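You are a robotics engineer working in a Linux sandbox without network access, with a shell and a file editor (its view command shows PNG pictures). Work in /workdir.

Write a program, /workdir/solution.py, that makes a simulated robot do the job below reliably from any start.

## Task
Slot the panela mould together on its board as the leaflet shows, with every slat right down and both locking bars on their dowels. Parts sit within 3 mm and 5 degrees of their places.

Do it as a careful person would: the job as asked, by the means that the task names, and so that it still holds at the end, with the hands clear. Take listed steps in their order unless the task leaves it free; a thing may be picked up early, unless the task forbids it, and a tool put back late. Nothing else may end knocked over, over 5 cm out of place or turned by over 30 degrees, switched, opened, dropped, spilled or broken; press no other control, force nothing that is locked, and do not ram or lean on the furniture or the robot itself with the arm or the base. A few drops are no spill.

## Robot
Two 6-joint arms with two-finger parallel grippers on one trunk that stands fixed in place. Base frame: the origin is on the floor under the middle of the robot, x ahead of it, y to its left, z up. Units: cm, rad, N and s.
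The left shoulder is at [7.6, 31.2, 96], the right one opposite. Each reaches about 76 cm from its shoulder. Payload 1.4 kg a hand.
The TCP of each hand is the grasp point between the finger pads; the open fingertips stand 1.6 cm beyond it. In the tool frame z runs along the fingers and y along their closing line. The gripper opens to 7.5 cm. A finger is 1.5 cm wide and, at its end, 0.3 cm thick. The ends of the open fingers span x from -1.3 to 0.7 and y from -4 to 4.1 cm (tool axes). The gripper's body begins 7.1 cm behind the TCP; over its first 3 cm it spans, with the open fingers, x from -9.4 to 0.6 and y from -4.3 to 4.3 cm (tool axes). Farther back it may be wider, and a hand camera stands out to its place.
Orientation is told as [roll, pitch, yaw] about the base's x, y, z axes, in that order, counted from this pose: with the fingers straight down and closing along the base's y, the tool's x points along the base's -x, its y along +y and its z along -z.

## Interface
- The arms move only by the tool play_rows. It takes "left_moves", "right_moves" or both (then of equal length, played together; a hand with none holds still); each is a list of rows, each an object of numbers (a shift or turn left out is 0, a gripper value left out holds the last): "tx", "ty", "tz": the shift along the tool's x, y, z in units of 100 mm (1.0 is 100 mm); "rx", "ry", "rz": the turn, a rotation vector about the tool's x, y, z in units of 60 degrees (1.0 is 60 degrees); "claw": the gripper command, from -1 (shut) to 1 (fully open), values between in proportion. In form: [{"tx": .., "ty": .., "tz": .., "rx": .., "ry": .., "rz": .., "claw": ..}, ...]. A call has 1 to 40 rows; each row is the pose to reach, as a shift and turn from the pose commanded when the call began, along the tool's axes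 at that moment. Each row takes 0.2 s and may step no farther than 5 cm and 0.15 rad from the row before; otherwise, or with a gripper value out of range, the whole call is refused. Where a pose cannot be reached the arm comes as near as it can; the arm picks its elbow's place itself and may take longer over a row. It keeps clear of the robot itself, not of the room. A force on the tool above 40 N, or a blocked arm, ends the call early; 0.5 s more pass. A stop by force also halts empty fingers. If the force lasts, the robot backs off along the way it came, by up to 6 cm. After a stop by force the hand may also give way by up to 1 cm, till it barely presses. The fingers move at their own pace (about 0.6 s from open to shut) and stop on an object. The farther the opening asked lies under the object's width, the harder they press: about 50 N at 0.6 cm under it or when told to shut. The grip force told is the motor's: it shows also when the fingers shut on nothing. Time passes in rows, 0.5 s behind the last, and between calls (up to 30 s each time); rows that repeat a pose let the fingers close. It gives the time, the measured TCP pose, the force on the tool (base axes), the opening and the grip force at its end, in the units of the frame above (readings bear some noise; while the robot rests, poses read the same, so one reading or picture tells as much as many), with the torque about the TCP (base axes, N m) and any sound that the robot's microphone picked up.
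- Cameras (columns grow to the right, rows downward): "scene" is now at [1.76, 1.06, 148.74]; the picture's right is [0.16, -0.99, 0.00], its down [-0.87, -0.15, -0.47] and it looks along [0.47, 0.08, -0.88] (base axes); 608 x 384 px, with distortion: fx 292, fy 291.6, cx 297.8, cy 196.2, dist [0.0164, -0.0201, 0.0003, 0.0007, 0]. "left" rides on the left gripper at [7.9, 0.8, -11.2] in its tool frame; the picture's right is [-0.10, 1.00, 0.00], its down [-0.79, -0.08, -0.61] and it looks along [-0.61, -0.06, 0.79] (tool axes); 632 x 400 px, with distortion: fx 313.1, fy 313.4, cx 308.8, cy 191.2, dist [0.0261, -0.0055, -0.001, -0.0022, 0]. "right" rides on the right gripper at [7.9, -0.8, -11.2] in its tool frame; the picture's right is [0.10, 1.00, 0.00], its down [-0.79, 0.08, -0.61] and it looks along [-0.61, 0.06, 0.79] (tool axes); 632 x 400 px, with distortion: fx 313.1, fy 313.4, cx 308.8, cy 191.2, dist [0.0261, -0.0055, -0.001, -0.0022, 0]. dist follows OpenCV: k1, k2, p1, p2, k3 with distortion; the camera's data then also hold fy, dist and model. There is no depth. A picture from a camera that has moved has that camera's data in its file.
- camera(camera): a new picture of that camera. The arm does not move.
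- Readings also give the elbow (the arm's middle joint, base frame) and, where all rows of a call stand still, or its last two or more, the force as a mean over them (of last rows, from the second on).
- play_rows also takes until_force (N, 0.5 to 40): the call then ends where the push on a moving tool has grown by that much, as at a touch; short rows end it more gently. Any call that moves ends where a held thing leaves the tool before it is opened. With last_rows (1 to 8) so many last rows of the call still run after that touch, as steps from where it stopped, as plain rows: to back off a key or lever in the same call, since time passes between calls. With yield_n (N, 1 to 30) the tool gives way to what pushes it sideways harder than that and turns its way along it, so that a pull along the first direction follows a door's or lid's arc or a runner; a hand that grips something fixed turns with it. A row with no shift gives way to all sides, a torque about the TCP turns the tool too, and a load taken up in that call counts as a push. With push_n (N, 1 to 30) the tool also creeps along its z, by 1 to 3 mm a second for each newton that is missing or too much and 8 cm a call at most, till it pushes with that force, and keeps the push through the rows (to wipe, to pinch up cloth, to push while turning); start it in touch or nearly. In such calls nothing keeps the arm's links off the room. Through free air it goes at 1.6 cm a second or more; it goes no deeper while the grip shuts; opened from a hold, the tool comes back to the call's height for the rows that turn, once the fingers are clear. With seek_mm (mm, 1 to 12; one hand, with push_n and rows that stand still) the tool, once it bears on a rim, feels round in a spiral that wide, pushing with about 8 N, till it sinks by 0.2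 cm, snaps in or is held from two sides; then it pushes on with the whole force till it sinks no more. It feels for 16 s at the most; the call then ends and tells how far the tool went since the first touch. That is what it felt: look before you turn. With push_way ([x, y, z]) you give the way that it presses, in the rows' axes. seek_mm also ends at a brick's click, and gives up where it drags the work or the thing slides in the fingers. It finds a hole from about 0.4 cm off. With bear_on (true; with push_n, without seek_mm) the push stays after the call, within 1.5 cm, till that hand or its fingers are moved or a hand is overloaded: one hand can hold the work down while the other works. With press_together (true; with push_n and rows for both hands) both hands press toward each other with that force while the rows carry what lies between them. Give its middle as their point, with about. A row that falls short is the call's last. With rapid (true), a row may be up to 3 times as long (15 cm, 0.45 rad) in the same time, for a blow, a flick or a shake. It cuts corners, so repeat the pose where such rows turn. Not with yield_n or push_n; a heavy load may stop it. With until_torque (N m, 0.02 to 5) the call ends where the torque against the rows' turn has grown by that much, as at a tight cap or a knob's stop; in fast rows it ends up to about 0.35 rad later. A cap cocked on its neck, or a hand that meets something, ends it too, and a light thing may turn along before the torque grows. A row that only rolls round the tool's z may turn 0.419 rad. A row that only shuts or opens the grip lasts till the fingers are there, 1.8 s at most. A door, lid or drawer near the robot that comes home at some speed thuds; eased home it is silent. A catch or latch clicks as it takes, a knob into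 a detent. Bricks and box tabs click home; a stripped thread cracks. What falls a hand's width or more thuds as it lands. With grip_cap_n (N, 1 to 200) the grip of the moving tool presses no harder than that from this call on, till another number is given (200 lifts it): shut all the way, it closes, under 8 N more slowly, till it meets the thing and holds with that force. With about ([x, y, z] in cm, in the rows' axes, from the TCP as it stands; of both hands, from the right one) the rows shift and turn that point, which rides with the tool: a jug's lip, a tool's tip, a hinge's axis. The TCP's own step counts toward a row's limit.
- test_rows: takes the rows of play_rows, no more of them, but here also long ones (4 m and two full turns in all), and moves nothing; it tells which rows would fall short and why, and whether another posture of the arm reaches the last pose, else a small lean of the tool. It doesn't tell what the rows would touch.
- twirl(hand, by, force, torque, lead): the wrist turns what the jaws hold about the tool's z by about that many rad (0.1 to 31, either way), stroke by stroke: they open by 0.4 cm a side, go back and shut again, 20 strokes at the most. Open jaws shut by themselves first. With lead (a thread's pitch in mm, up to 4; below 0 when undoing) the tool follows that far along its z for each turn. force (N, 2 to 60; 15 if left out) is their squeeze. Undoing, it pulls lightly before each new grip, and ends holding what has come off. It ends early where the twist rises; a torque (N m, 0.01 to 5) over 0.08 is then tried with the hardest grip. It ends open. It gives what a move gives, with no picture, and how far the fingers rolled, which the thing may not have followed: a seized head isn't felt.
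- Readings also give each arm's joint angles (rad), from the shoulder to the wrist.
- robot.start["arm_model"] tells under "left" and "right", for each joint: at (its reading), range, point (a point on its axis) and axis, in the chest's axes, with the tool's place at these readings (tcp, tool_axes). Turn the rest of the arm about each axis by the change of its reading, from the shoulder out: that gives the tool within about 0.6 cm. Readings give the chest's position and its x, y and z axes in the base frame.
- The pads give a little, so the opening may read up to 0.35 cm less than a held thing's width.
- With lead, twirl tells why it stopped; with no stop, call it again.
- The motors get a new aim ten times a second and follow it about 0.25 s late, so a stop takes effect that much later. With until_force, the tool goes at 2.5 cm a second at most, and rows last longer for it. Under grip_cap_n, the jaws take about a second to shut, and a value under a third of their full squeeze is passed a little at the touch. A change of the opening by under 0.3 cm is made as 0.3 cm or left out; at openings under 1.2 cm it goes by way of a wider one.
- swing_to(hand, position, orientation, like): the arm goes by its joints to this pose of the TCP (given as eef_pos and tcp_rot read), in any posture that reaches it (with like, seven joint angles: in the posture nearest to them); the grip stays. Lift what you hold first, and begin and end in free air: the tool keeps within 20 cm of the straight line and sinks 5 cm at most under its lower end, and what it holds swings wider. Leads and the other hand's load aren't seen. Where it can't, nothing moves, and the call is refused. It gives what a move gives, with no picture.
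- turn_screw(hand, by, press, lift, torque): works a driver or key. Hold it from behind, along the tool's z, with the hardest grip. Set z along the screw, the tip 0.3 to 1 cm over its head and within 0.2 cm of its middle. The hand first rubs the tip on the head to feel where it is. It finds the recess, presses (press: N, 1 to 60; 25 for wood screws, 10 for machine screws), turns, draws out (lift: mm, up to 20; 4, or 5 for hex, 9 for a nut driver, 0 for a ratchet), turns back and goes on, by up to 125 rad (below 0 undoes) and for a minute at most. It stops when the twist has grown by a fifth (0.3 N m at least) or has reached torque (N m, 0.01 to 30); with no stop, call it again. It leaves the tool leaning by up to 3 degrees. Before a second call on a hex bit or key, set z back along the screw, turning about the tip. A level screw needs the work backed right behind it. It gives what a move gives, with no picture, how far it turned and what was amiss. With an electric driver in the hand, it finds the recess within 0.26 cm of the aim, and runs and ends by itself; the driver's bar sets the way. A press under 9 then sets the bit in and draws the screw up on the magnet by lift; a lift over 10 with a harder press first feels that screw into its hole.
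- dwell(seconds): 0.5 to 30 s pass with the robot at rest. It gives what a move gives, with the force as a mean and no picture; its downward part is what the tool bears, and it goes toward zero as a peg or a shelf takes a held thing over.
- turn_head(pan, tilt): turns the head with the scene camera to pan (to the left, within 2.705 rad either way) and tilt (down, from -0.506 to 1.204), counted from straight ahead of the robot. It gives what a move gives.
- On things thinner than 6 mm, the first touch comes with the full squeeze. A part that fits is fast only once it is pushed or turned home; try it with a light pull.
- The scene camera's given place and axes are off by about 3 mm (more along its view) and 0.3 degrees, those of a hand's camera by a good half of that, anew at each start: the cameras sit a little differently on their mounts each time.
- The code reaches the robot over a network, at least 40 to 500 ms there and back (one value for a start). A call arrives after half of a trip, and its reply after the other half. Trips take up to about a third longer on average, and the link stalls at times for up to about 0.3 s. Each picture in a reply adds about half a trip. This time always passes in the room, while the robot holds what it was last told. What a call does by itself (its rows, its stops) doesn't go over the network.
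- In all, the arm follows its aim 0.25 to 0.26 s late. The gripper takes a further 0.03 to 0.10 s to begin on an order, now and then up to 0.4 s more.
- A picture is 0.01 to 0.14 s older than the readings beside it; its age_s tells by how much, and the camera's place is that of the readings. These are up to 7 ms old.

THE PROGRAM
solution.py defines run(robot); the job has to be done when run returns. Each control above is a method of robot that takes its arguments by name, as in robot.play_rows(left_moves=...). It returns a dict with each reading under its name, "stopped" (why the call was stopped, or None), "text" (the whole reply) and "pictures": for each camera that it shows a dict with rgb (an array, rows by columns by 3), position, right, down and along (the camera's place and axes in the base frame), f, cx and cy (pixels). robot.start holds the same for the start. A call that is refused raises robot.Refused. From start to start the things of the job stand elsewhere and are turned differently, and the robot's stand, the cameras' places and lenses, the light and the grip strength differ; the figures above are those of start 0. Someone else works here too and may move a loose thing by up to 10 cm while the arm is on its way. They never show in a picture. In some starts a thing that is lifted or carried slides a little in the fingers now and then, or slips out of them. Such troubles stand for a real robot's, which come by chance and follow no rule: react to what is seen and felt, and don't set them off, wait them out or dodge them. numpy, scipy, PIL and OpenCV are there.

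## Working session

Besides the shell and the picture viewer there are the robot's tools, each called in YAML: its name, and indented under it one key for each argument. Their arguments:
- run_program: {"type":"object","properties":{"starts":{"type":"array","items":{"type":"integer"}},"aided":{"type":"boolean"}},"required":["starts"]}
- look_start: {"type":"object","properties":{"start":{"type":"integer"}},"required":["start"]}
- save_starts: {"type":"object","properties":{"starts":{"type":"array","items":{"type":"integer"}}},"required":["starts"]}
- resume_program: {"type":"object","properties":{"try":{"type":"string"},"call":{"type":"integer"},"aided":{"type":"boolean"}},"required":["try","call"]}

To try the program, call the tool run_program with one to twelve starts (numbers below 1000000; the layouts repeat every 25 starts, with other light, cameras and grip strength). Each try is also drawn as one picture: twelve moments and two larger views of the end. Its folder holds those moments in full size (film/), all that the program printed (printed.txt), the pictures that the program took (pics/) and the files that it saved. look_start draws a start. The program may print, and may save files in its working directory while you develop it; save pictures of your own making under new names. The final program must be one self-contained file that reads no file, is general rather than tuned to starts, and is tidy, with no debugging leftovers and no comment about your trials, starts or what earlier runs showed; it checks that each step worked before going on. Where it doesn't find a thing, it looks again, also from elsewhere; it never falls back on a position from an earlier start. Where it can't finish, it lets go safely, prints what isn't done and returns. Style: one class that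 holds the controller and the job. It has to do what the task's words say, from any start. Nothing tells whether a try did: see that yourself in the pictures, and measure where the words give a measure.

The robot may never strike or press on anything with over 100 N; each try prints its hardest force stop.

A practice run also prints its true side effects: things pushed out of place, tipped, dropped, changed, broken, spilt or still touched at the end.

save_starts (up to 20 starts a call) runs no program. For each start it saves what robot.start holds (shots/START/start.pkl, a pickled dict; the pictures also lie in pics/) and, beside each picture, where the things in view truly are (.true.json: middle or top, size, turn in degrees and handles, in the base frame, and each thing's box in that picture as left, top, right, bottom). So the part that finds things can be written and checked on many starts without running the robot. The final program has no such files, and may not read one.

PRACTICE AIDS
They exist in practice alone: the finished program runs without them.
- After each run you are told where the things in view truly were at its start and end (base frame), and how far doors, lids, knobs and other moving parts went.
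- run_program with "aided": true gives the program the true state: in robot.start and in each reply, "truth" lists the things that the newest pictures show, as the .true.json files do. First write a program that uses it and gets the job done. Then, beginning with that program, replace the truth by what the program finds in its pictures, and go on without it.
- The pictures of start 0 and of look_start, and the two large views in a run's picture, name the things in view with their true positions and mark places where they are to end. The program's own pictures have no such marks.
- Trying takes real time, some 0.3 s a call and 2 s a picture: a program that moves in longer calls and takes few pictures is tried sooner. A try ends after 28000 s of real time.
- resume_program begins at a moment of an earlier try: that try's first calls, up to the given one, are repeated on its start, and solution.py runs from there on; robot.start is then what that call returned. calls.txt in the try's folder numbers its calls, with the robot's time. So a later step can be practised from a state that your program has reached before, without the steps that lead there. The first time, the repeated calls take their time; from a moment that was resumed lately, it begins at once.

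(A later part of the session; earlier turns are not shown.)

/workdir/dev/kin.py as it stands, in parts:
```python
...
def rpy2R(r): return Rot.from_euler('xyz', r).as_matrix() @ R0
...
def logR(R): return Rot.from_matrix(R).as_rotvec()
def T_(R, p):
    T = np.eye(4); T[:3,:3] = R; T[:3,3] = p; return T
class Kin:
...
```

```bash
cd /workdir/dev && cat > base.py <<'EOF'
import pickle
class Dev:
    def __init__(s, robot):
        s.r=robot; s.last=robot.start; s.log=[]
        s.kin={h:Kin(robot.start['arm_model'][h]) for h in ('left','right')}
        s.cmd={h:s.pose(h) for h in ('left','right')}
    def pose(s,h): return T_(rpy2R(s.last[h+'_tcp_rot']),s.last[h+'_eef_pos'])
    def q(s,h): return np.array(s.last[h+'_joint angles'])[[0,1,3,4,5,6]]
    def rows(s,A,B,step=4.0,turn=0.12,claw=None):
        D=np.linalg.inv(A)@B; w=logR(D[:3,:3]); p=D[:3,3]
        n=int(max(1,np.ceil(np.linalg.norm(p)/step),np.ceil(np.linalg.norm(w)/turn)))
        out=[]
        for i in range(1,n+1):
            r=dict(zip(('tx','ty','tz','rx','ry','rz'),map(float,np.r_[p/10,w/(np.pi/3)]*i/n)))
            if claw is not None: r['claw']=claw
            out.append(r)
        return out
    def go(s,h,T,claw=None,step=4.0,hold=0,**kw):
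        rows=s.rows(s.cmd[h],T,step=step,claw=claw); rows+= [rows[-1]]*hold
        s.last=s.r.play_rows(**{h+'_moves':rows},**kw); s.cmd[h]=T
        P=s.pose(h)
        print('go',h,np.round(T[:3,3],1),'err',np.round(P[:3,3]-T[:3,3],2),np.round(np.degrees(logR(P[:3,:3]@T[:3,:3].T)),1),'F',s.last[h+'_ft_force'],'q',np.round(s.q(h),2),'stop',s.last['stopped'],list(s.last.get('pictures',{})), 't',s.last['t'])
        return s.last
    def snap(s,c,tag=''):
        r=s.r.camera(camera=c); s.log.append((tag,c,r)); return r
    def save(s): pickle.dump((s.r.start,s.log),open('log.pkl','wb'))
def P(x,y,z,r=0,p=0,w=0): return T_(rpy2R(np.radians([r,p,w])),[x,y,z])
EOF
cat > e1.py <<'EOF'
def run(robot):
    d=Dev(robot)
    th={}
    for t in robot.start['truth']: print(t) if isinstance(t,str) else th.setdefault(t['name'],[]).append(t)
    print(type(robot.start['truth']))
    try:
        r=robot.test_rows(left_moves=d.rows(d.cmd['left'],P(58,9,80),step=400,turn=6)); print(r['text']); print({k:v for k,v in r.items() if k!='text'})
    except Exception as e: print(e)
    r=d.go('left',P(42,40,92)); print(r['text']); print(r.keys())
    d.snap('left','rack')
    d.go('left',P(48,48,85)); d.snap('left','rack')
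    d.go('left',P(46,36,84)); d.snap('left','rack')
    d.go('left',P(48,42,90,0,20,0)); d.snap('left','rack')
    d.go('left',P(50,40,88,0,0,-90)); d.snap('left','rack side')
    d.go('left',P(52,33,86,0,0,-90)); d.snap('left','board side')
    d.go('left',P(53,26,86,0,0,-90)); d.snap('left','board side')
    d.go('left',P(53,20,87,0,0,-90)); d.snap('left','board side')
    d.go('left',P(44,10,92,0,0,0)); d.snap('left','board')
    d.go('left',P(46,22,86,0,0,0)); d.snap('left','board')
    d.go('left',P(58,10,96,0,-35,0)); d.snap('left','leaflet')
    d.go('left',P(68,14,94,0,-40,-10)); d.snap('left','leaflet')
    d.go('left',P(70,14,90,0,-45,-10)); d.snap('left','leaflet')
    d.go('left',P(35,45,96))
    d.go('right',P(45,-21,90)); d.snap('right','xrack')
    d.go('right',P(52,-32,85,0,0,90)); d.snap('right','xrack')
    d.go('right',P(52,-15,86,0,0,90)); d.snap('right','xrack')
    d.go('right',P(52,-7,86,0,0,90)); d.snap('right','xrack')
    d.go('right',P(35,-45,96))
    d.snap('scene')
    d.save()
EOF
cat kin.py base.py e1.py > ../solution.py
```

```text
(no output)
```

run_program:
  starts: [0]
  aided: true

```text
start 0: the program ran to its end; ended at 38 s after 38 calls; force stops 0; side effects: none; picture: runs/003_start0/film.png
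truly, at the start (base frame, cm): mould board middle [53.2, 9.4, 78.4], turned -89.0 degrees; long slat middle [53.8, 40.9, 77.3], turned 5.0 degrees; long slat middle [54.1, 36.4, 77.3], turned 5.0 degrees; long slat middle [54.5, 31.9, 77.3], turned 5.0 degrees; cross slat middle [54.8, -12.1, 77.3], turned 11.0 degrees; cross slat middle [55.7, -16.5, 77.3], turned 11.0 degrees; cross slat middle [56.6, -21.0, 77.3], turned 11.0 degrees; cross slat middle [57.5, -25.4, 77.3], turned 11.0 degrees; cross slat middle [58.4, -29.8, 77.3], turned 11.0 degrees; locking bar middle [53.0, 49.9, 76.8], turned 5.0 degrees; locking bar middle [53.4, 45.4, 76.8], turned 5.0 degrees; long slat rack middle [53.8, 40.9, 75.4], turned -85.0 degrees; cross slat rack middle [56.6, -21.0, 75.4], turned -79.0 degrees
truly, at the end (base frame, cm): mould board middle [53.2, 9.4, 78.4], turned -89.0 degrees; long slat middle [53.8, 40.9, 77.3], turned 5.0 degrees; long slat middle [54.1, 36.4, 77.3], turned 5.0 degrees; long slat middle [54.5, 31.9, 77.3], turned 5.0 degrees; cross slat middle [54.8, -12.1, 77.3], turned 11.0 degrees; cross slat middle [55.7, -16.5, 77.3], turned 11.0 degrees; cross slat middle [56.6, -21.0, 77.3], turned 11.0 degrees; cross slat middle [57.5, -25.4, 77.3], turned 11.0 degrees; cross slat middle [58.4, -29.8, 77.3], turned 11.0 degrees; locking bar middle [53.0, 49.9, 76.8], turned 5.0 degrees; locking bar middle [53.4, 45.4, 76.8], turned 5.0 degrees; long slat rack middle [53.8, 40.9, 75.4], turned -85.0 degrees; cross slat rack middle [56.6, -21.0, 75.4], turned -79.0 degrees
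 -4.3, -1.7] q [-0.36  1.01  0.82  1.3   1.57 -0.36] stop None [] t 3.2
go left [46. 36. 84.] err [ 0.02  0.17 -0.37] [-0.1  0.8 -0.1] F [7.7, 0.7, -1.5] q [-0.14  0.8   1.29  1.07  1.57 -0.14] stop None [] t 4.8
go left [48. 42. 90.] err [-0.93 -3.35 -2.62] [ -0.4 -11.    0.2] F [-11.7, -2.5, 0.1] q [-0.18  1.04  0.73  1.53  1.59 -0.18] stop None [] t 6.0
go left [50. 40. 88.] err [-0.87 -3.03 -3.08] [ 0.  -9.6  0.4] F [5.1, 0.2, -0.2] q [-0.06  0.56  1.65  0.77  1.56 -1.63] stop None [] t 9.6
go left [52. 33. 86.] err [-0.66 -2.96 -2.27] [ -0.5 -10.4  -0.3] F [-6.4, 1.2, -0.6] q [ 0.1   0.65  1.56  0.76  1.58 -1.48] stop None [] t 10.7
go left [53. 26. 86.] err [-0.6  -2.87 -1.92] [ -0.7 -10.8  -0.2] F [-6.7, 2.2, -1.5] q [ 0.25  0.72  1.42  0.82  1.61 -1.33] stop None [] t 11.9
go left [53. 20. 87.] err [-0.8  -2.86 -1.93] [ -0.6 -10.6  -0.2] F [-2.8, 0.7, -1.4] q [ 0.38  0.78  1.27  0.91  1.63 -1.2 ] stop None [] t 13.1
go left [44. 10. 92.] err [-1.28 -2.96 -4.34] [ 0.3 -9.8 -0.4] F [7.5, -3.4, 0.3] q [0.54 0.69 1.3  1.01 1.66 0.53] stop None [] t 16.6
go left [46. 22. 86.] err [ 0.03 -3.14 -3.25] [  0.4 -10.9   0. ] F [4.9, -1.6, 0.2] q [0.27 0.66 1.55 0.75 1.63 0.26] stop None [] t 18.2
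go left [58. 10. 96.] err [-2.67 -2.68 -1.56] [ 0.1 -9.7 -0.2] F [-0.6, 1.6, -0.5] q [0.51 0.59 1.34 0.5  1.92 0.38] stop None [] t 20.1
go left [68. 14. 94.] err [-2.26 -3.17  1.14] [ -0.1 -11.1   0.6] F [-11.8, 4.6, -2.9] q [0.35 0.86 0.94 0.47 1.73 0.09] stop None [] t 21.5
go left [70. 14. 90.] err [-1.47 -3.36  2.1 ] [ -0.4 -11.2   0.3] F [7.4, -3.3, 2.4] q [0.34 0.92 0.99 0.25 1.72 0.07] stop None [] t 22.6
go left [35. 45. 96.] err [-1.46 -3.01 -5.61] [  0.  -10.5   0.1] F [0.5, -0.4, -1.2] q [-0.39  0.14  1.96  0.87  1.5  -0.39] stop None [] t 25.8
go right [ 45. -21.  90.] err [-0.25 -0.09  0.15] [ 0.2 -0.4  0.1] F [-9.5, -1.7, -2.2] q [0.2  0.69 1.21 1.24 1.57 0.2 ] stop None [] t 28.1
go right [ 52. -32.  85.] err [0.15 0.22 0.64] [-0.  -0.9 -0.4] F [-3.4, 0.2, 0.7] q [ 0.06  0.81  1.18  1.13  1.57 -1.51] stop None [] t 31.7
go right [ 52. -15.  86.] err [ 0.13 -0.19  0.24] [ 0.3 -0.4  0.3] F [-10.8, -3.5, -1.3] q [ 0.39  1.02  0.77  1.34  1.57 -1.18] stop None [] t 33.4
go right [52. -7. 86.] err [-0.3  -3.85 -0.13] [-0.1  0.7  0.5] F [1.3, -0.4, 0.4] q [ 0.48  1.25  0.33  1.57  1.57 -1.1 ] stop None [] t 34.6
go right [ 35. -45.  96.] err [-0.06 -3.88 -0.09] [-0.2 -0.2  0.8] F [-5.2, 3.6, -2.6] q [-0.51  0.43  1.39  1.32  1.57 -0.53] stop None [] t 38.2
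```

```bash
cd /workdir/runs/003_start0; ls . pics; head -c 5000 printed.txt; cat calls.txt | head -20
```

```text
.:
calls.txt
film
film.png
log.pkl
pics
printed.txt
solution.py

pics:
000_left.json
000_left.png
000_right.json
000_right.png
000_scene.json
000_scene.png
003_left.json
003_left.png
005_left.json
005_left.png
007_left.json
007_left.png
010_left.json
010_left.png
012_left.json
012_left.png
014_left.json
014_left.png
017_left.json
017_left.png
019_left.json
019_left.png
021_left.json
021_left.png
024_left.json
024_left.png
026_left.json
026_left.png
028_left.json
028_left.png
030_left.json
030_left.png
034_right.json
034_right.png
037_right.json
037_right.png
039_right.json
039_right.png
041_right.json
041_right.png
044_scene.json
044_scene.png
<class 'list'>
left hand would fall short: row 1 (row 1: joint 4 at its end (1 is at the shoulder); short by 9.3 cm and 0.0 rad; no clear posture reaches the last pose from here; it does with the tool turned by [0.0, -0.524, 0.0] rad about the base axes)
{'stopped': None, 'left hand would fall short': 'row 1 (row 1: joint 4 at its end (1 is at the shoulder); short by 9.3 cm and 0.0 rad; no clear posture reaches the last pose from here; it does with the tool turned by [0.0, -0.524, 0.0] rad about the base axes)', 'truth': [{'name': 'mould board', 'centre': [53.2, 9.4, 78.4], 'size': [30.6, 18.0, 7.9], 'yaw': -89.0, 'tilt': 0, 'foot_top_z': [74.5, 82.4]}, {'name': 'long slat', 'centre': [53.8, 40.9, 77.3], 'size': [28.0, 1.0, 4.0], 'yaw': 5.0, 'tilt': 0, 'foot_top_z': [75.3, 79.3]}, {'name': 'long slat', 'centre': [54.1, 36.4, 77.3], 'size': [28.0, 1.0, 4.0], 'yaw': 5.0, 'tilt': 0, 'foot_top_z': [75.3, 79.3]}, {'name': 'long slat', 'centre': [54.5, 31.9, 77.3], 'size': [28.0, 1.0, 4.0], 'yaw': 5.0, 'tilt': 0, 'foot_top_z':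 [75.3, 79.3]}, {'name': 'cross slat', 'centre': [54.8, -12.1, 77.3], 'size': [16.4, 1.0, 4.0], 'yaw': 11.0, 'tilt': 0, 'foot_top_z': [75.3, 79.3]}, {'name': 'cross slat', 'centre': [55.7, -16.5, 77.3], 'size': [16.4, 1.0, 4.0], 'yaw': 11.0, 'tilt': 0, 'foot_top_z': [75.3, 79.3]}, {'name': 'cross slat', 'centre': [56.6, -21.0, 77.3], 'size': [16.4, 1.0, 4.0], 'yaw': 11.0, 'tilt': 0, 'foot_top_z': [75.3, 79.3]}, {'name': 'cross slat', 'centre': [57.5, -25.4, 77.3], 'size': [16.4, 1.0, 4.0], 'yaw': 11.0, 'tilt': 0, 'foot_top_z': [75.3, 79.3]}, {'name': 'cross slat', 'centre': [58.4, -29.8, 77.3], 'size': [16.4, 1.0, 4.0], 'yaw': 11.0, 'tilt': 0, 'foot_top_z': [75.3, 79.3]}, {'name': 'locking bar', 'centre': [53.0, 49.9, 76.8], 'size': [15.6, 1.8, 1.4], 'yaw': 5.0, 'tilt': 0, 'foot_top_z': [76.1, 77.5]}, {'name': 'locking bar', 'centre': [53.4, 45.4, 76.8], 'size': [15.6, 1.8, 1.4], 'yaw': 5.0, 'tilt': 0, 'foot_top_z': [76.1, 77.5]}, {'name': 'long slat rack', 'centre': [53.8, 40.9, 75.4], 'size': [23.0, 29.0, 1.8], 'yaw': -85.0, 'tilt': 0, 'foot_top_z': [74.5, 76.3]}, {'name': 'cross slat rack', 'centre': [56.6, -21.0, 75.4], 'size': [23.0, 20.0, 1.8], 'yaw': -79.0, 'tilt': 0, 'foot_top_z': [74.5, 76.3]}], 'pictures': {}}
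go left [42. 40. 92.] err [-0.19  0.09  0.28] [ 0.3 -0.3  0. ] F [-7.2, -0.6, -1.4] q [-0.24  0.57  1.32  1.25  1.57 -0.24] stop None [] t 1.7
t: 1.7
left_eef_pos: [41.81, 40.09, 92.28]
left_tcp_rot: [0.005, -0.005, 0.0]
left_ft_force: [-7.2, -0.6, -1.4]
left_torque: [0.08, -0.03, -0.07]
left_gripper_width: 7.5
left_finger_force: 0.0
left_joint angles: [-0.244, 0.567, 0.0, 1.319, 1.248, 1.574, -0.244]
left_elbow: [21.71, 33.89, 118.3]
right_eef_pos: [27.85, -44.29, 96.68]
right_tcp_rot: [-0.007, 0.004, -0.003]
right_ft_force: [0.6, -0.2, -0.1]
right_torque: [0.03, -0.01, 0.03]
right_gripper_width: 7.5
right_finger_force: 0.0
right_joint angles: [-0.494, 0.103, 0.0, 1.77, 1.269, 1.578, -0.49]
right_elbow: [10.19, -32.2, 122.3]
left joints allow a turn about the tool's z of: [1.745, -2.269]
chest position: [-0.0, -0.01, 95.98]
chest axes: [[1.0, 0.0, 0.0], [0.0, 1.0, 0.0], [0.0, 0.0, 1.0]]
head pan, tilt: [0.166, 1.08]
dict_keys(['stopped', 'text', 't', 'left_eef_pos', 'left_tcp_rot', 'left_ft_force', 'left_torque', 'left_gripper_width', 'left_finger_force', 'left_joint angles', 'left_elbow', 'right_eef_pos', 'right_tcp_rot', 'right_ft_force', 'right_torque', 'right_gripper_width', 'right_finger_force', 'right_joint angles', 'right_elbow', "left joints allow a turn about the tool's z of", 'chest position', 'chest axes', 'head pan, tilt', 'truth', 'pictures'])
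go left [48. 48. 85.] err [ 0.03 -0.28  0.48] [ 0.3 -0.3  0.2] F [-11.3, -4.3, -1.7] q [-0.36  1.01  0.82  1.3   1.57 -0.36] stop None [] t 3.2
go left [46. 36. 84.] err [ 0.02  0.17 -0.37] [-0.1  0.8 -0.1] F [7.7, 0.7, -1.5] q [-0.14  0.8   1.29  1.07  1.57 -0.14] stop None [] t 4.8
go left [48. 42. 90.] err [-0.93 -3.35 -2.62] [ -0.4 -11.    0.2] F [-11.7, -2.5, 0.1] q [-0.18  1.04  0.73  1.53  1.59 -0.18] stop None [] t 6.0
go left [50. 40. 88.] err [-0.87 -3.03 -3.08] [ 0.  -9.6  0.4] F [5.1, 0.2, -0.2] q [-0.06  0.56  1.65  0.77  1.56 -1.63] stop None [] t 9.6
go left [52. 33. 86.] err [-0.66 -2.96 -2.27] [ -0.5 -10.4  -0.3] F [-6.4, 1.2, -0.6] q [ 0.1   0.65  1.56  0.76  1.58 -1.48] stop None [] t 10.7
go left [53. 26. 86.] err [-0.6  -2.87 -1.92] [ -0.7 -10.8  -0.2] F [-6.7, 2.2, -1.5] q [ 0.25  0.72  1.42  0.82  1.61 -1.33] stop None [] t 11.9
go left [53. 20. 87.] err [-0.8  -2.86 -1.93] [ -0.6 -10.6  -0.2] F [-2.8, 0.7, -1.4] q [ 0.38  0.78  1.27  0.91  1.63 -1.2 ] stop None [] t 13.1
go left [44. 10. 92.] err [-1.28 -2.96 -4.34] [ 0.3 -9.8 -0.4] F [7.5, -3.4, 0.3] q [0.54 0.69 1.3  1.01 1.66 0.53] stop None [] t 16.6
go left [46. 22. 86.] err [ 0.03 -3.14 -3.25] [  0.4 -10.9   0. ] F [4.9, -1.6, 0.2] q [0.27 0.66 1.55 0.75 1.63 0.26] stop None [] t 18.2
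go left [58. 10. 96.] err [-2.67 -2.68 -1.56] [ 0.1 -9.7 -01 0.1 s test_rows
2 1.7 s play_rows
3 1.8 s camera
4 3.2 s play_rows
5 3.4 s camera
6 4.8 s play_rows
7 4.9 s camera
8 6.0 s play_rows
9 6.1 s camera
10 9.6 s play_rows
11 9.7 s camera
12 10.7 s play_rows
13 10.8 s camera
14 11.9 s play_rows
15 12.0 s camera
16 13.1 s play_rows
17 13.1 s camera
18 16.6 s play_rows
19 16.7 s camera
20 18.2 s play_rows
```

View /workdir/runs/003_start0/film.png

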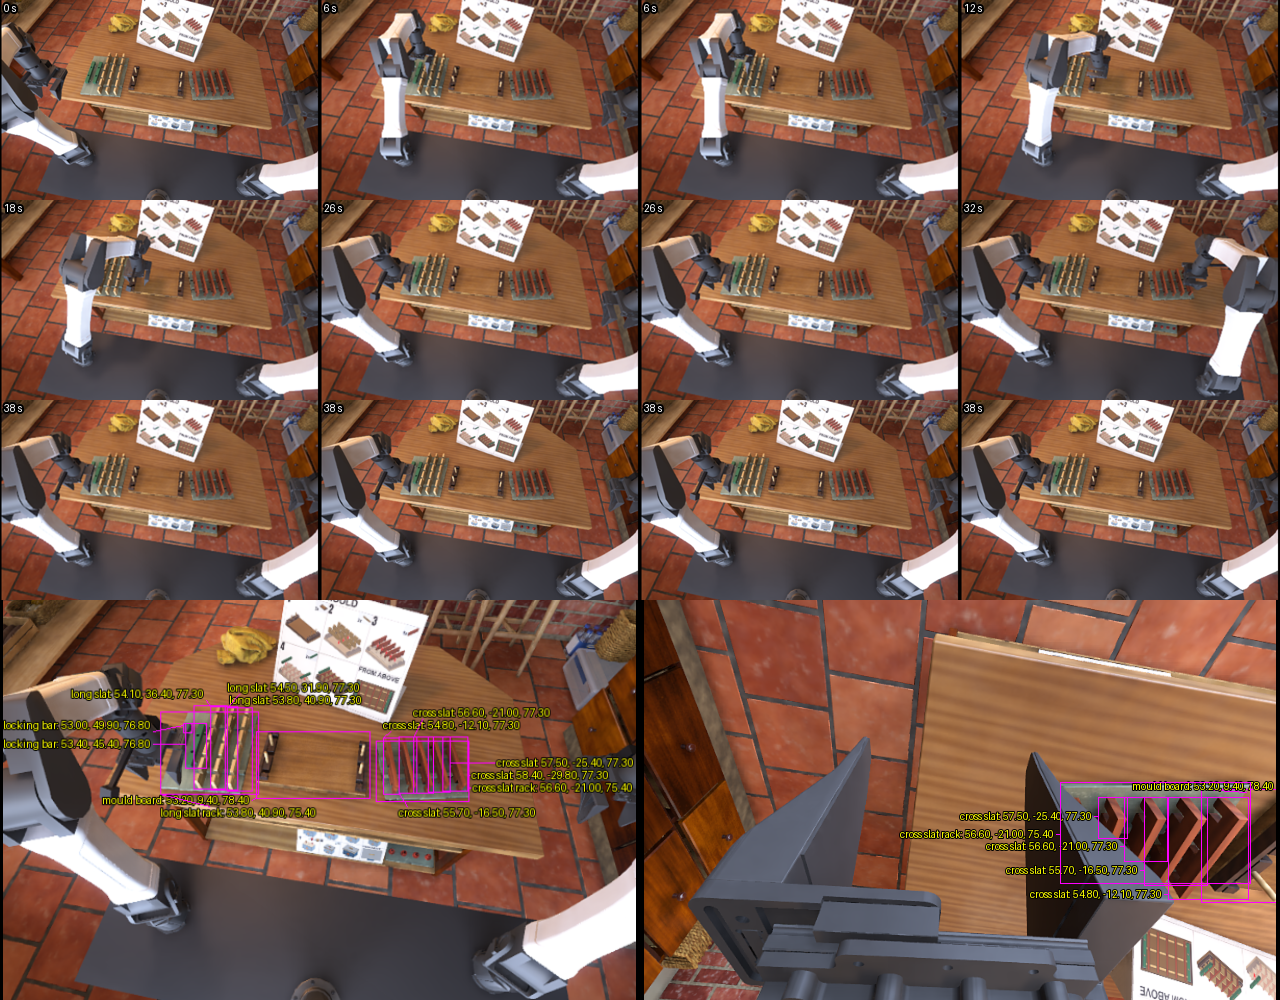

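```bash
cd /workdir/dev; cat > mont.py <<'EOF'
import sys,cv2,numpy as np
def mont(files,out,cols=2,scale=1.0,rot=True):
    ims=[]
    for f in files:
        im=cv2.imread(f)
        if rot and 'scene' not in f: im=im[::-1,::-1].copy()
        im=cv2.resize(im,(int(632*scale),int(400*scale)),interpolation=cv2.INTER_CUBIC)
        cv2.putText(im,f.split('/')[-1],(5,15),0,0.5,(0,255,255),1); ims.append(im)
    while len(ims)%cols: ims.append(np.zeros_like(ims[0]))
    cv2.imwrite(out,np.vstack([np.hstack(ims[i:i+cols]) for i in range(0,len(ims),cols)]))
if __name__=='__main__':
    mont(sys.argv[4:],sys.argv[1],int(sys.argv[2]),float(sys.argv[3]))
EOF
p=../runs/003_start0/pics; python3 mont.py ../pics/a.png 2 1.5 $p/003_left.png $p/005_left.png $p/007_left.png $p/012_left.png
python3 mont.py ../pics/b.png 2 1.5 $p/014_left.png $p/017_left.png $p/021_left.png $p/024_left.png
python3 mont.py ../pics/c.png 2 1.5 $p/026_left.png $p/028_left.png $p/030_left.png $p/019_left.png
python3 mont.py ../pics/d.png 2 1.5 $p/034_right.png $p/037_right.png $p/039_right.png $p/041_right.png
```

```text
(no output)
```

View /workdir/pics/a.png

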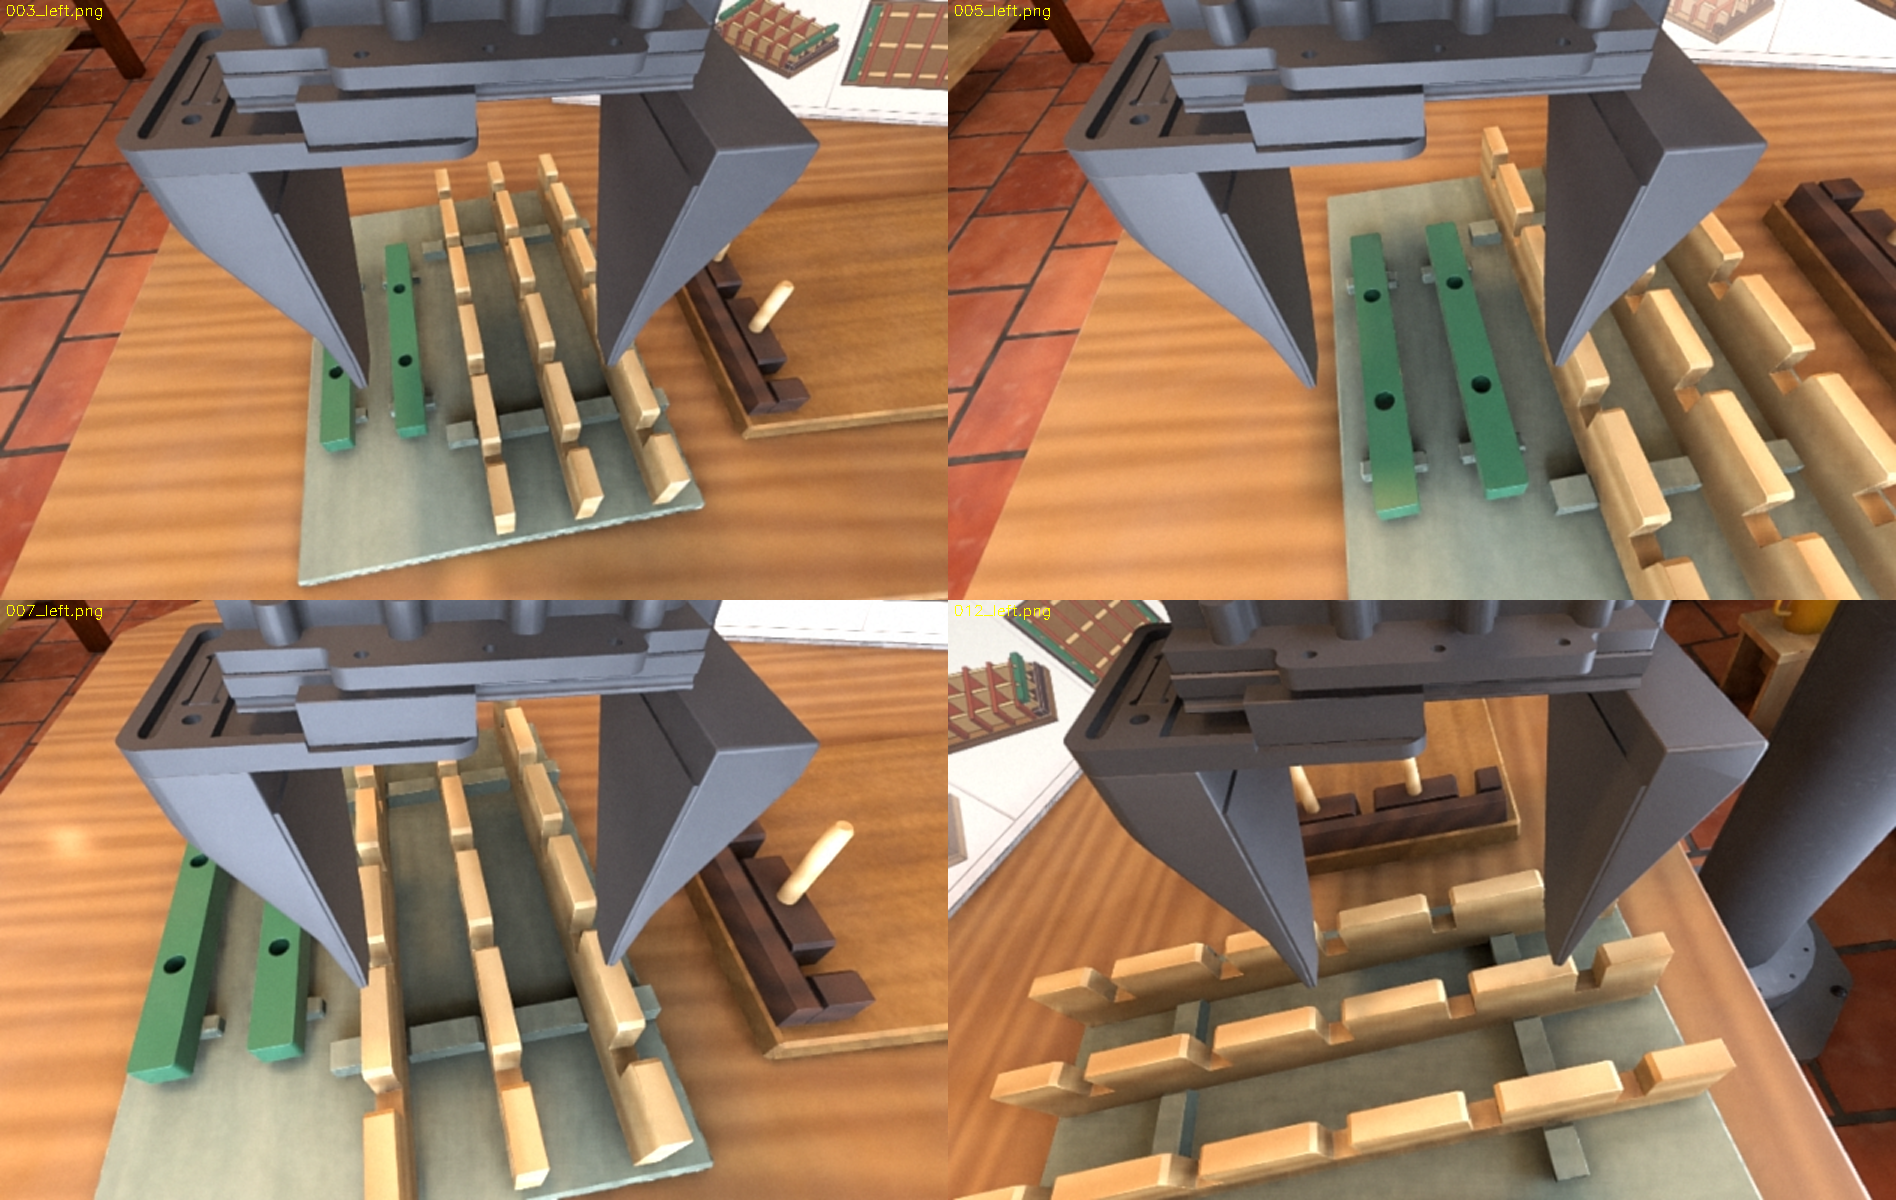

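View /workdir/pics/b.png

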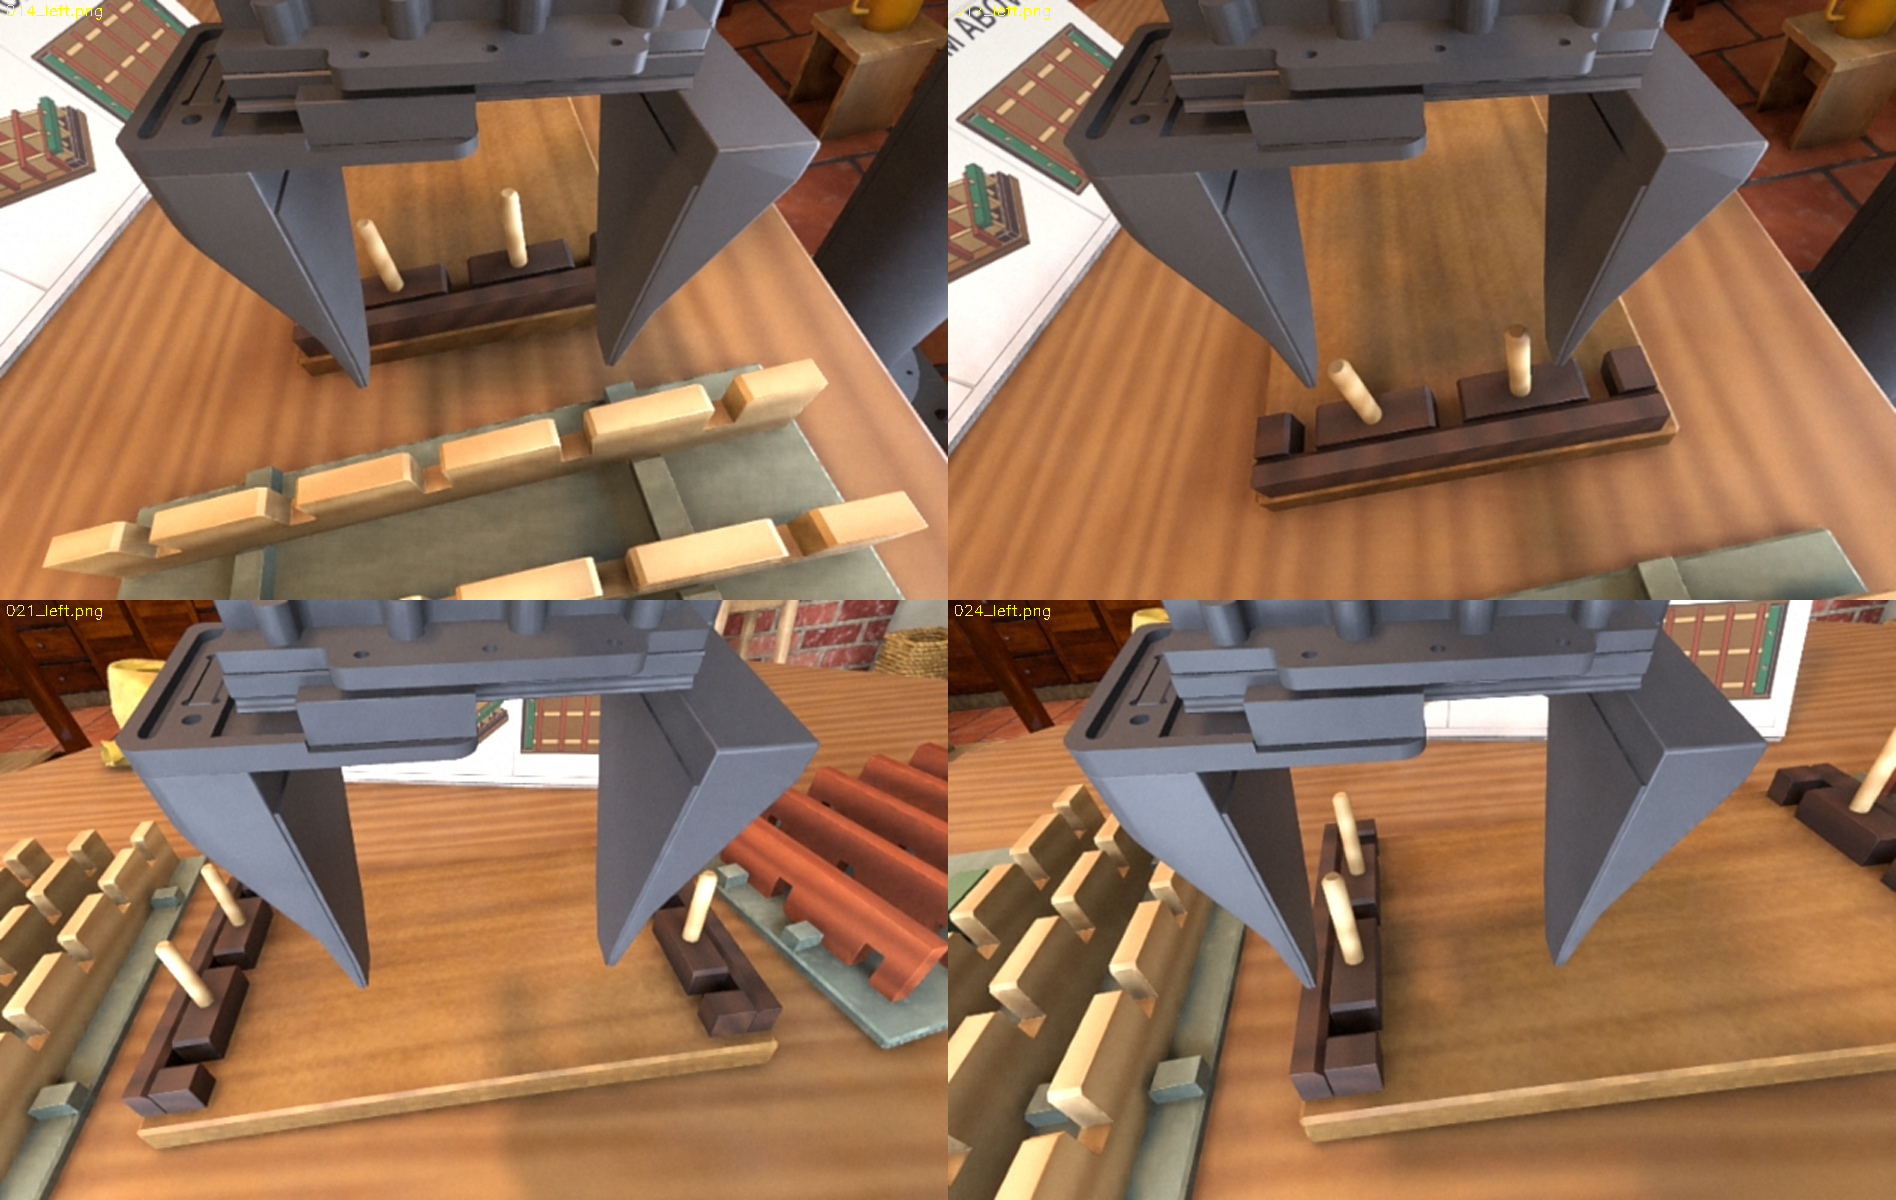

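View /workdir/pics/c.png

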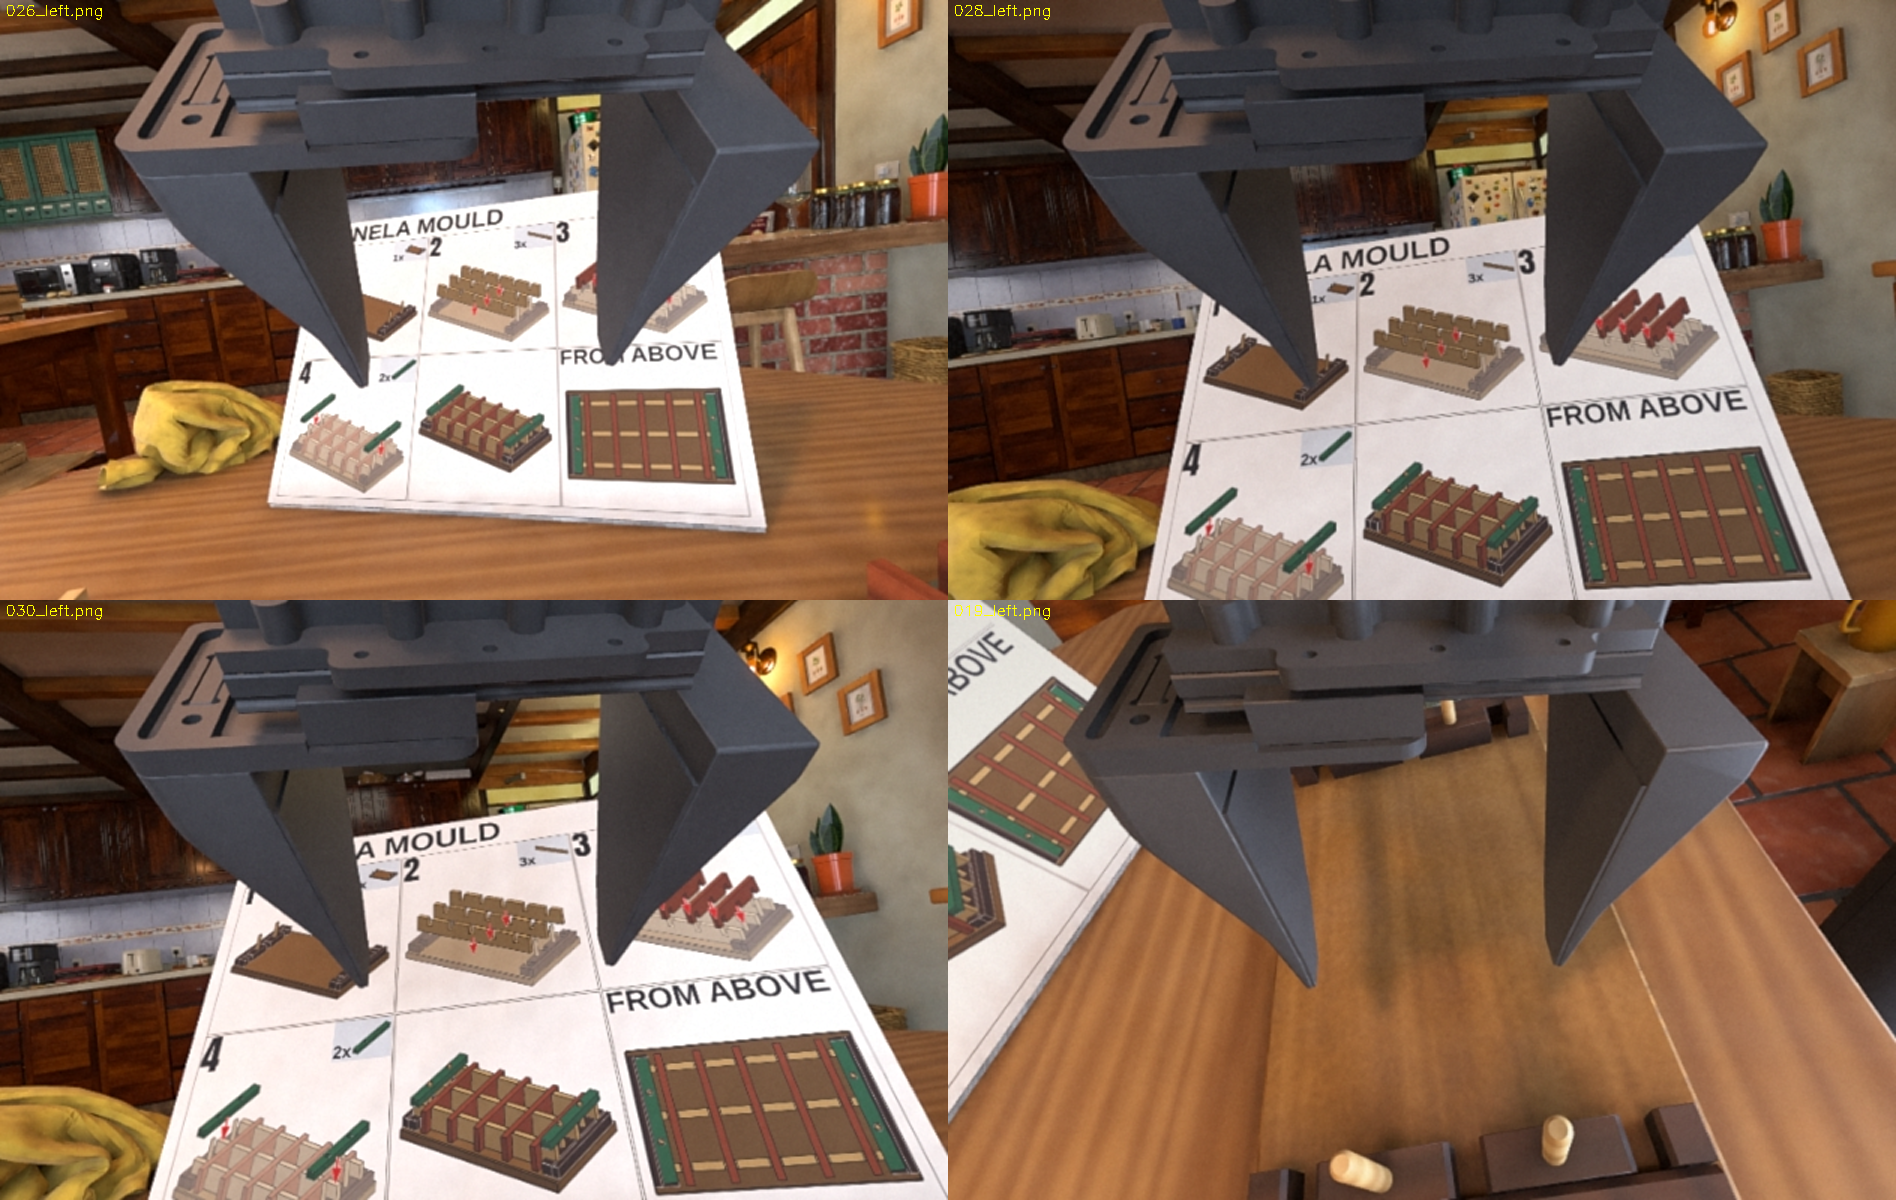

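View /workdir/pics/d.png

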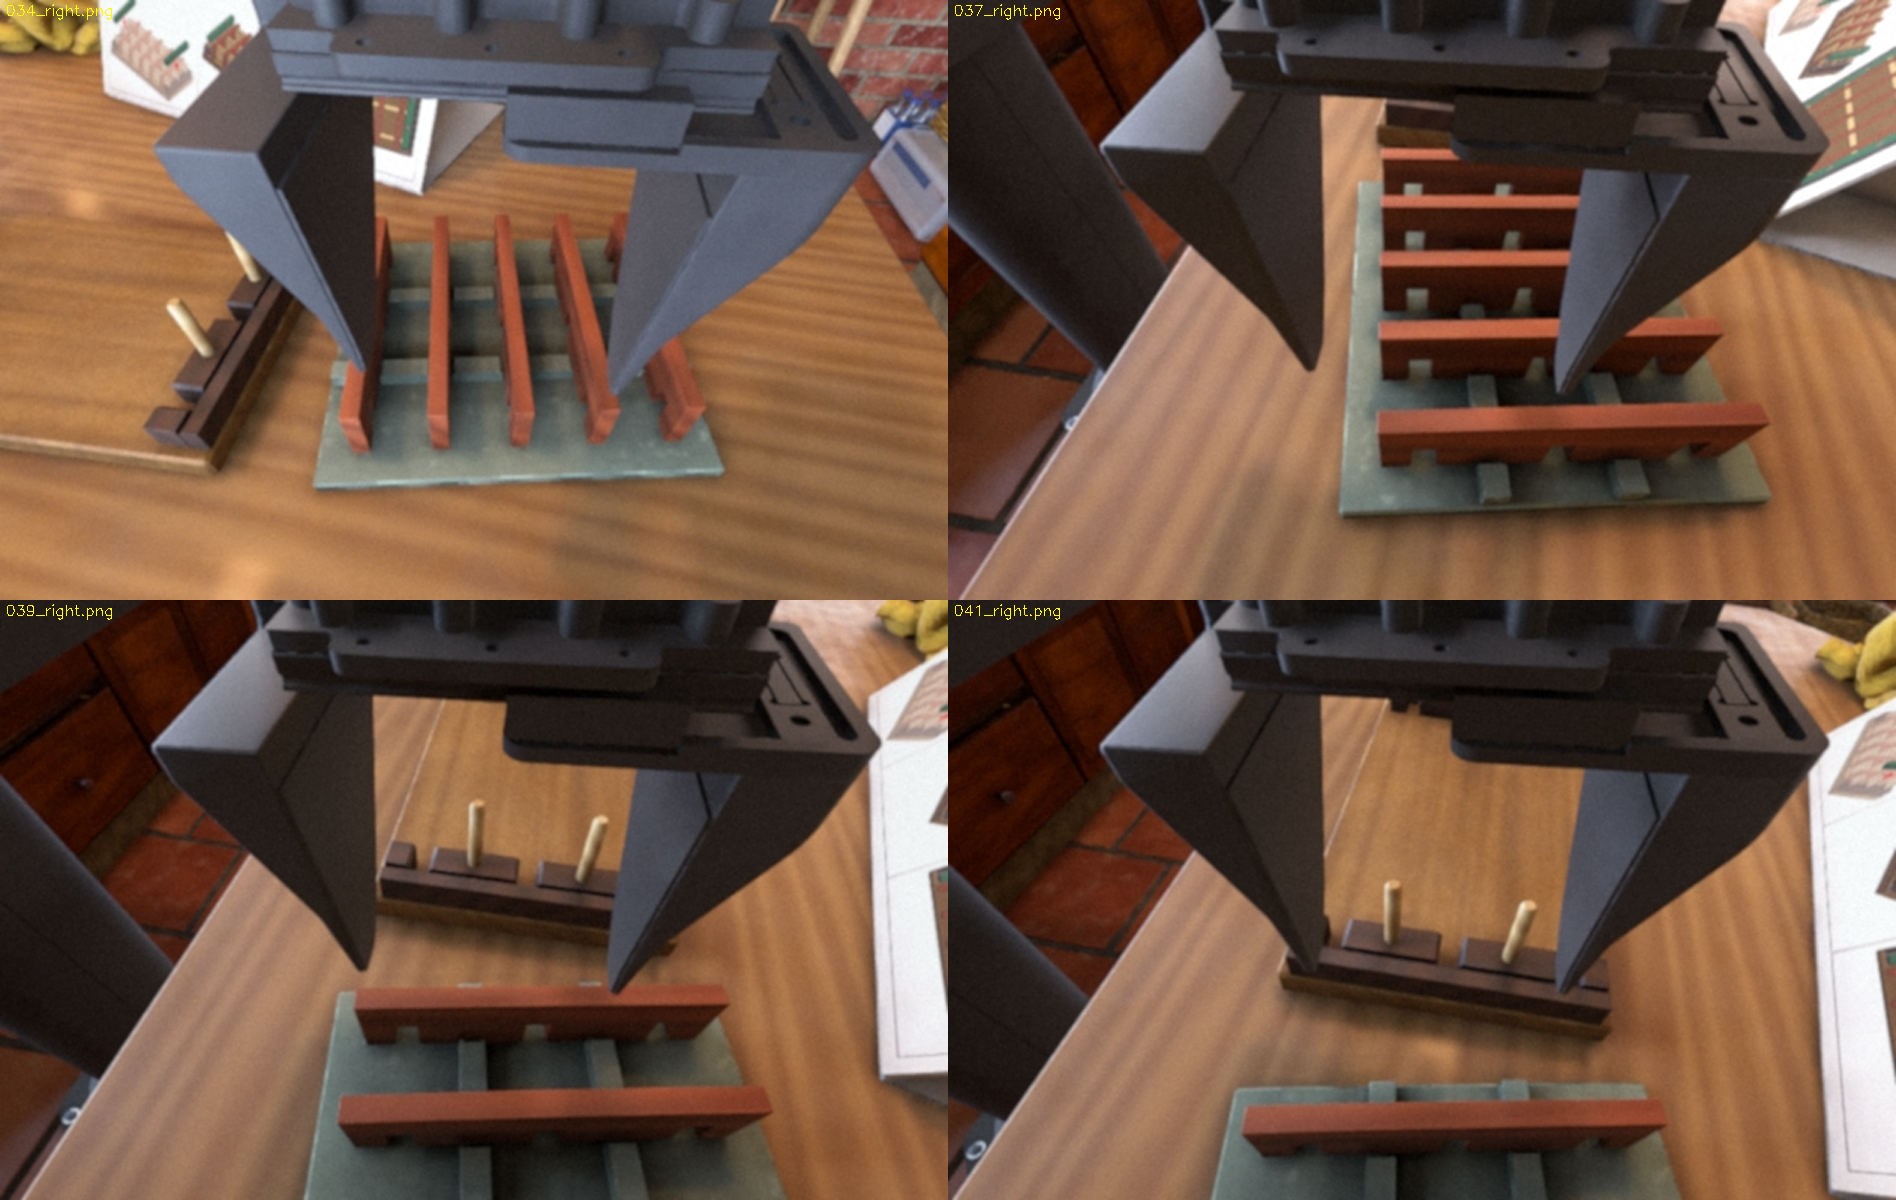

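```bash
cd /workdir/dev; cat > crop.py <<'EOF'
import sys,cv2,numpy as np
def crop(f,x0,y0,x1,y1,s,gamma=1.0,rot=True):
    im=cv2.imread(f)
    if rot: im=im[::-1,::-1]
    im=cv2.resize(im[y0:y1,x0:x1],None,fx=s,fy=s,interpolation=cv2.INTER_CUBIC)
    return (255*(im/255.)**gamma).astype(np.uint8)
EOF
python3 -c "
from crop import *
p='../runs/003_start0/pics/'
a=crop(p+'017_left.png',190,200,500,350,5,0.6)
b=crop(p+'014_left.png',280,230,590,380,5,1.0)
cv2.imwrite('../pics/a.png',np.vstack([a,b]))
a=crop(p+'021_left.png',70,160,200,380,5,0.6)
b=crop(p+'021_left.png',420,90,632,310,5,0.7)
cv2.imwrite('../pics/b.png',np.hstack([a,b]))
"
```

```text
(no output)
```

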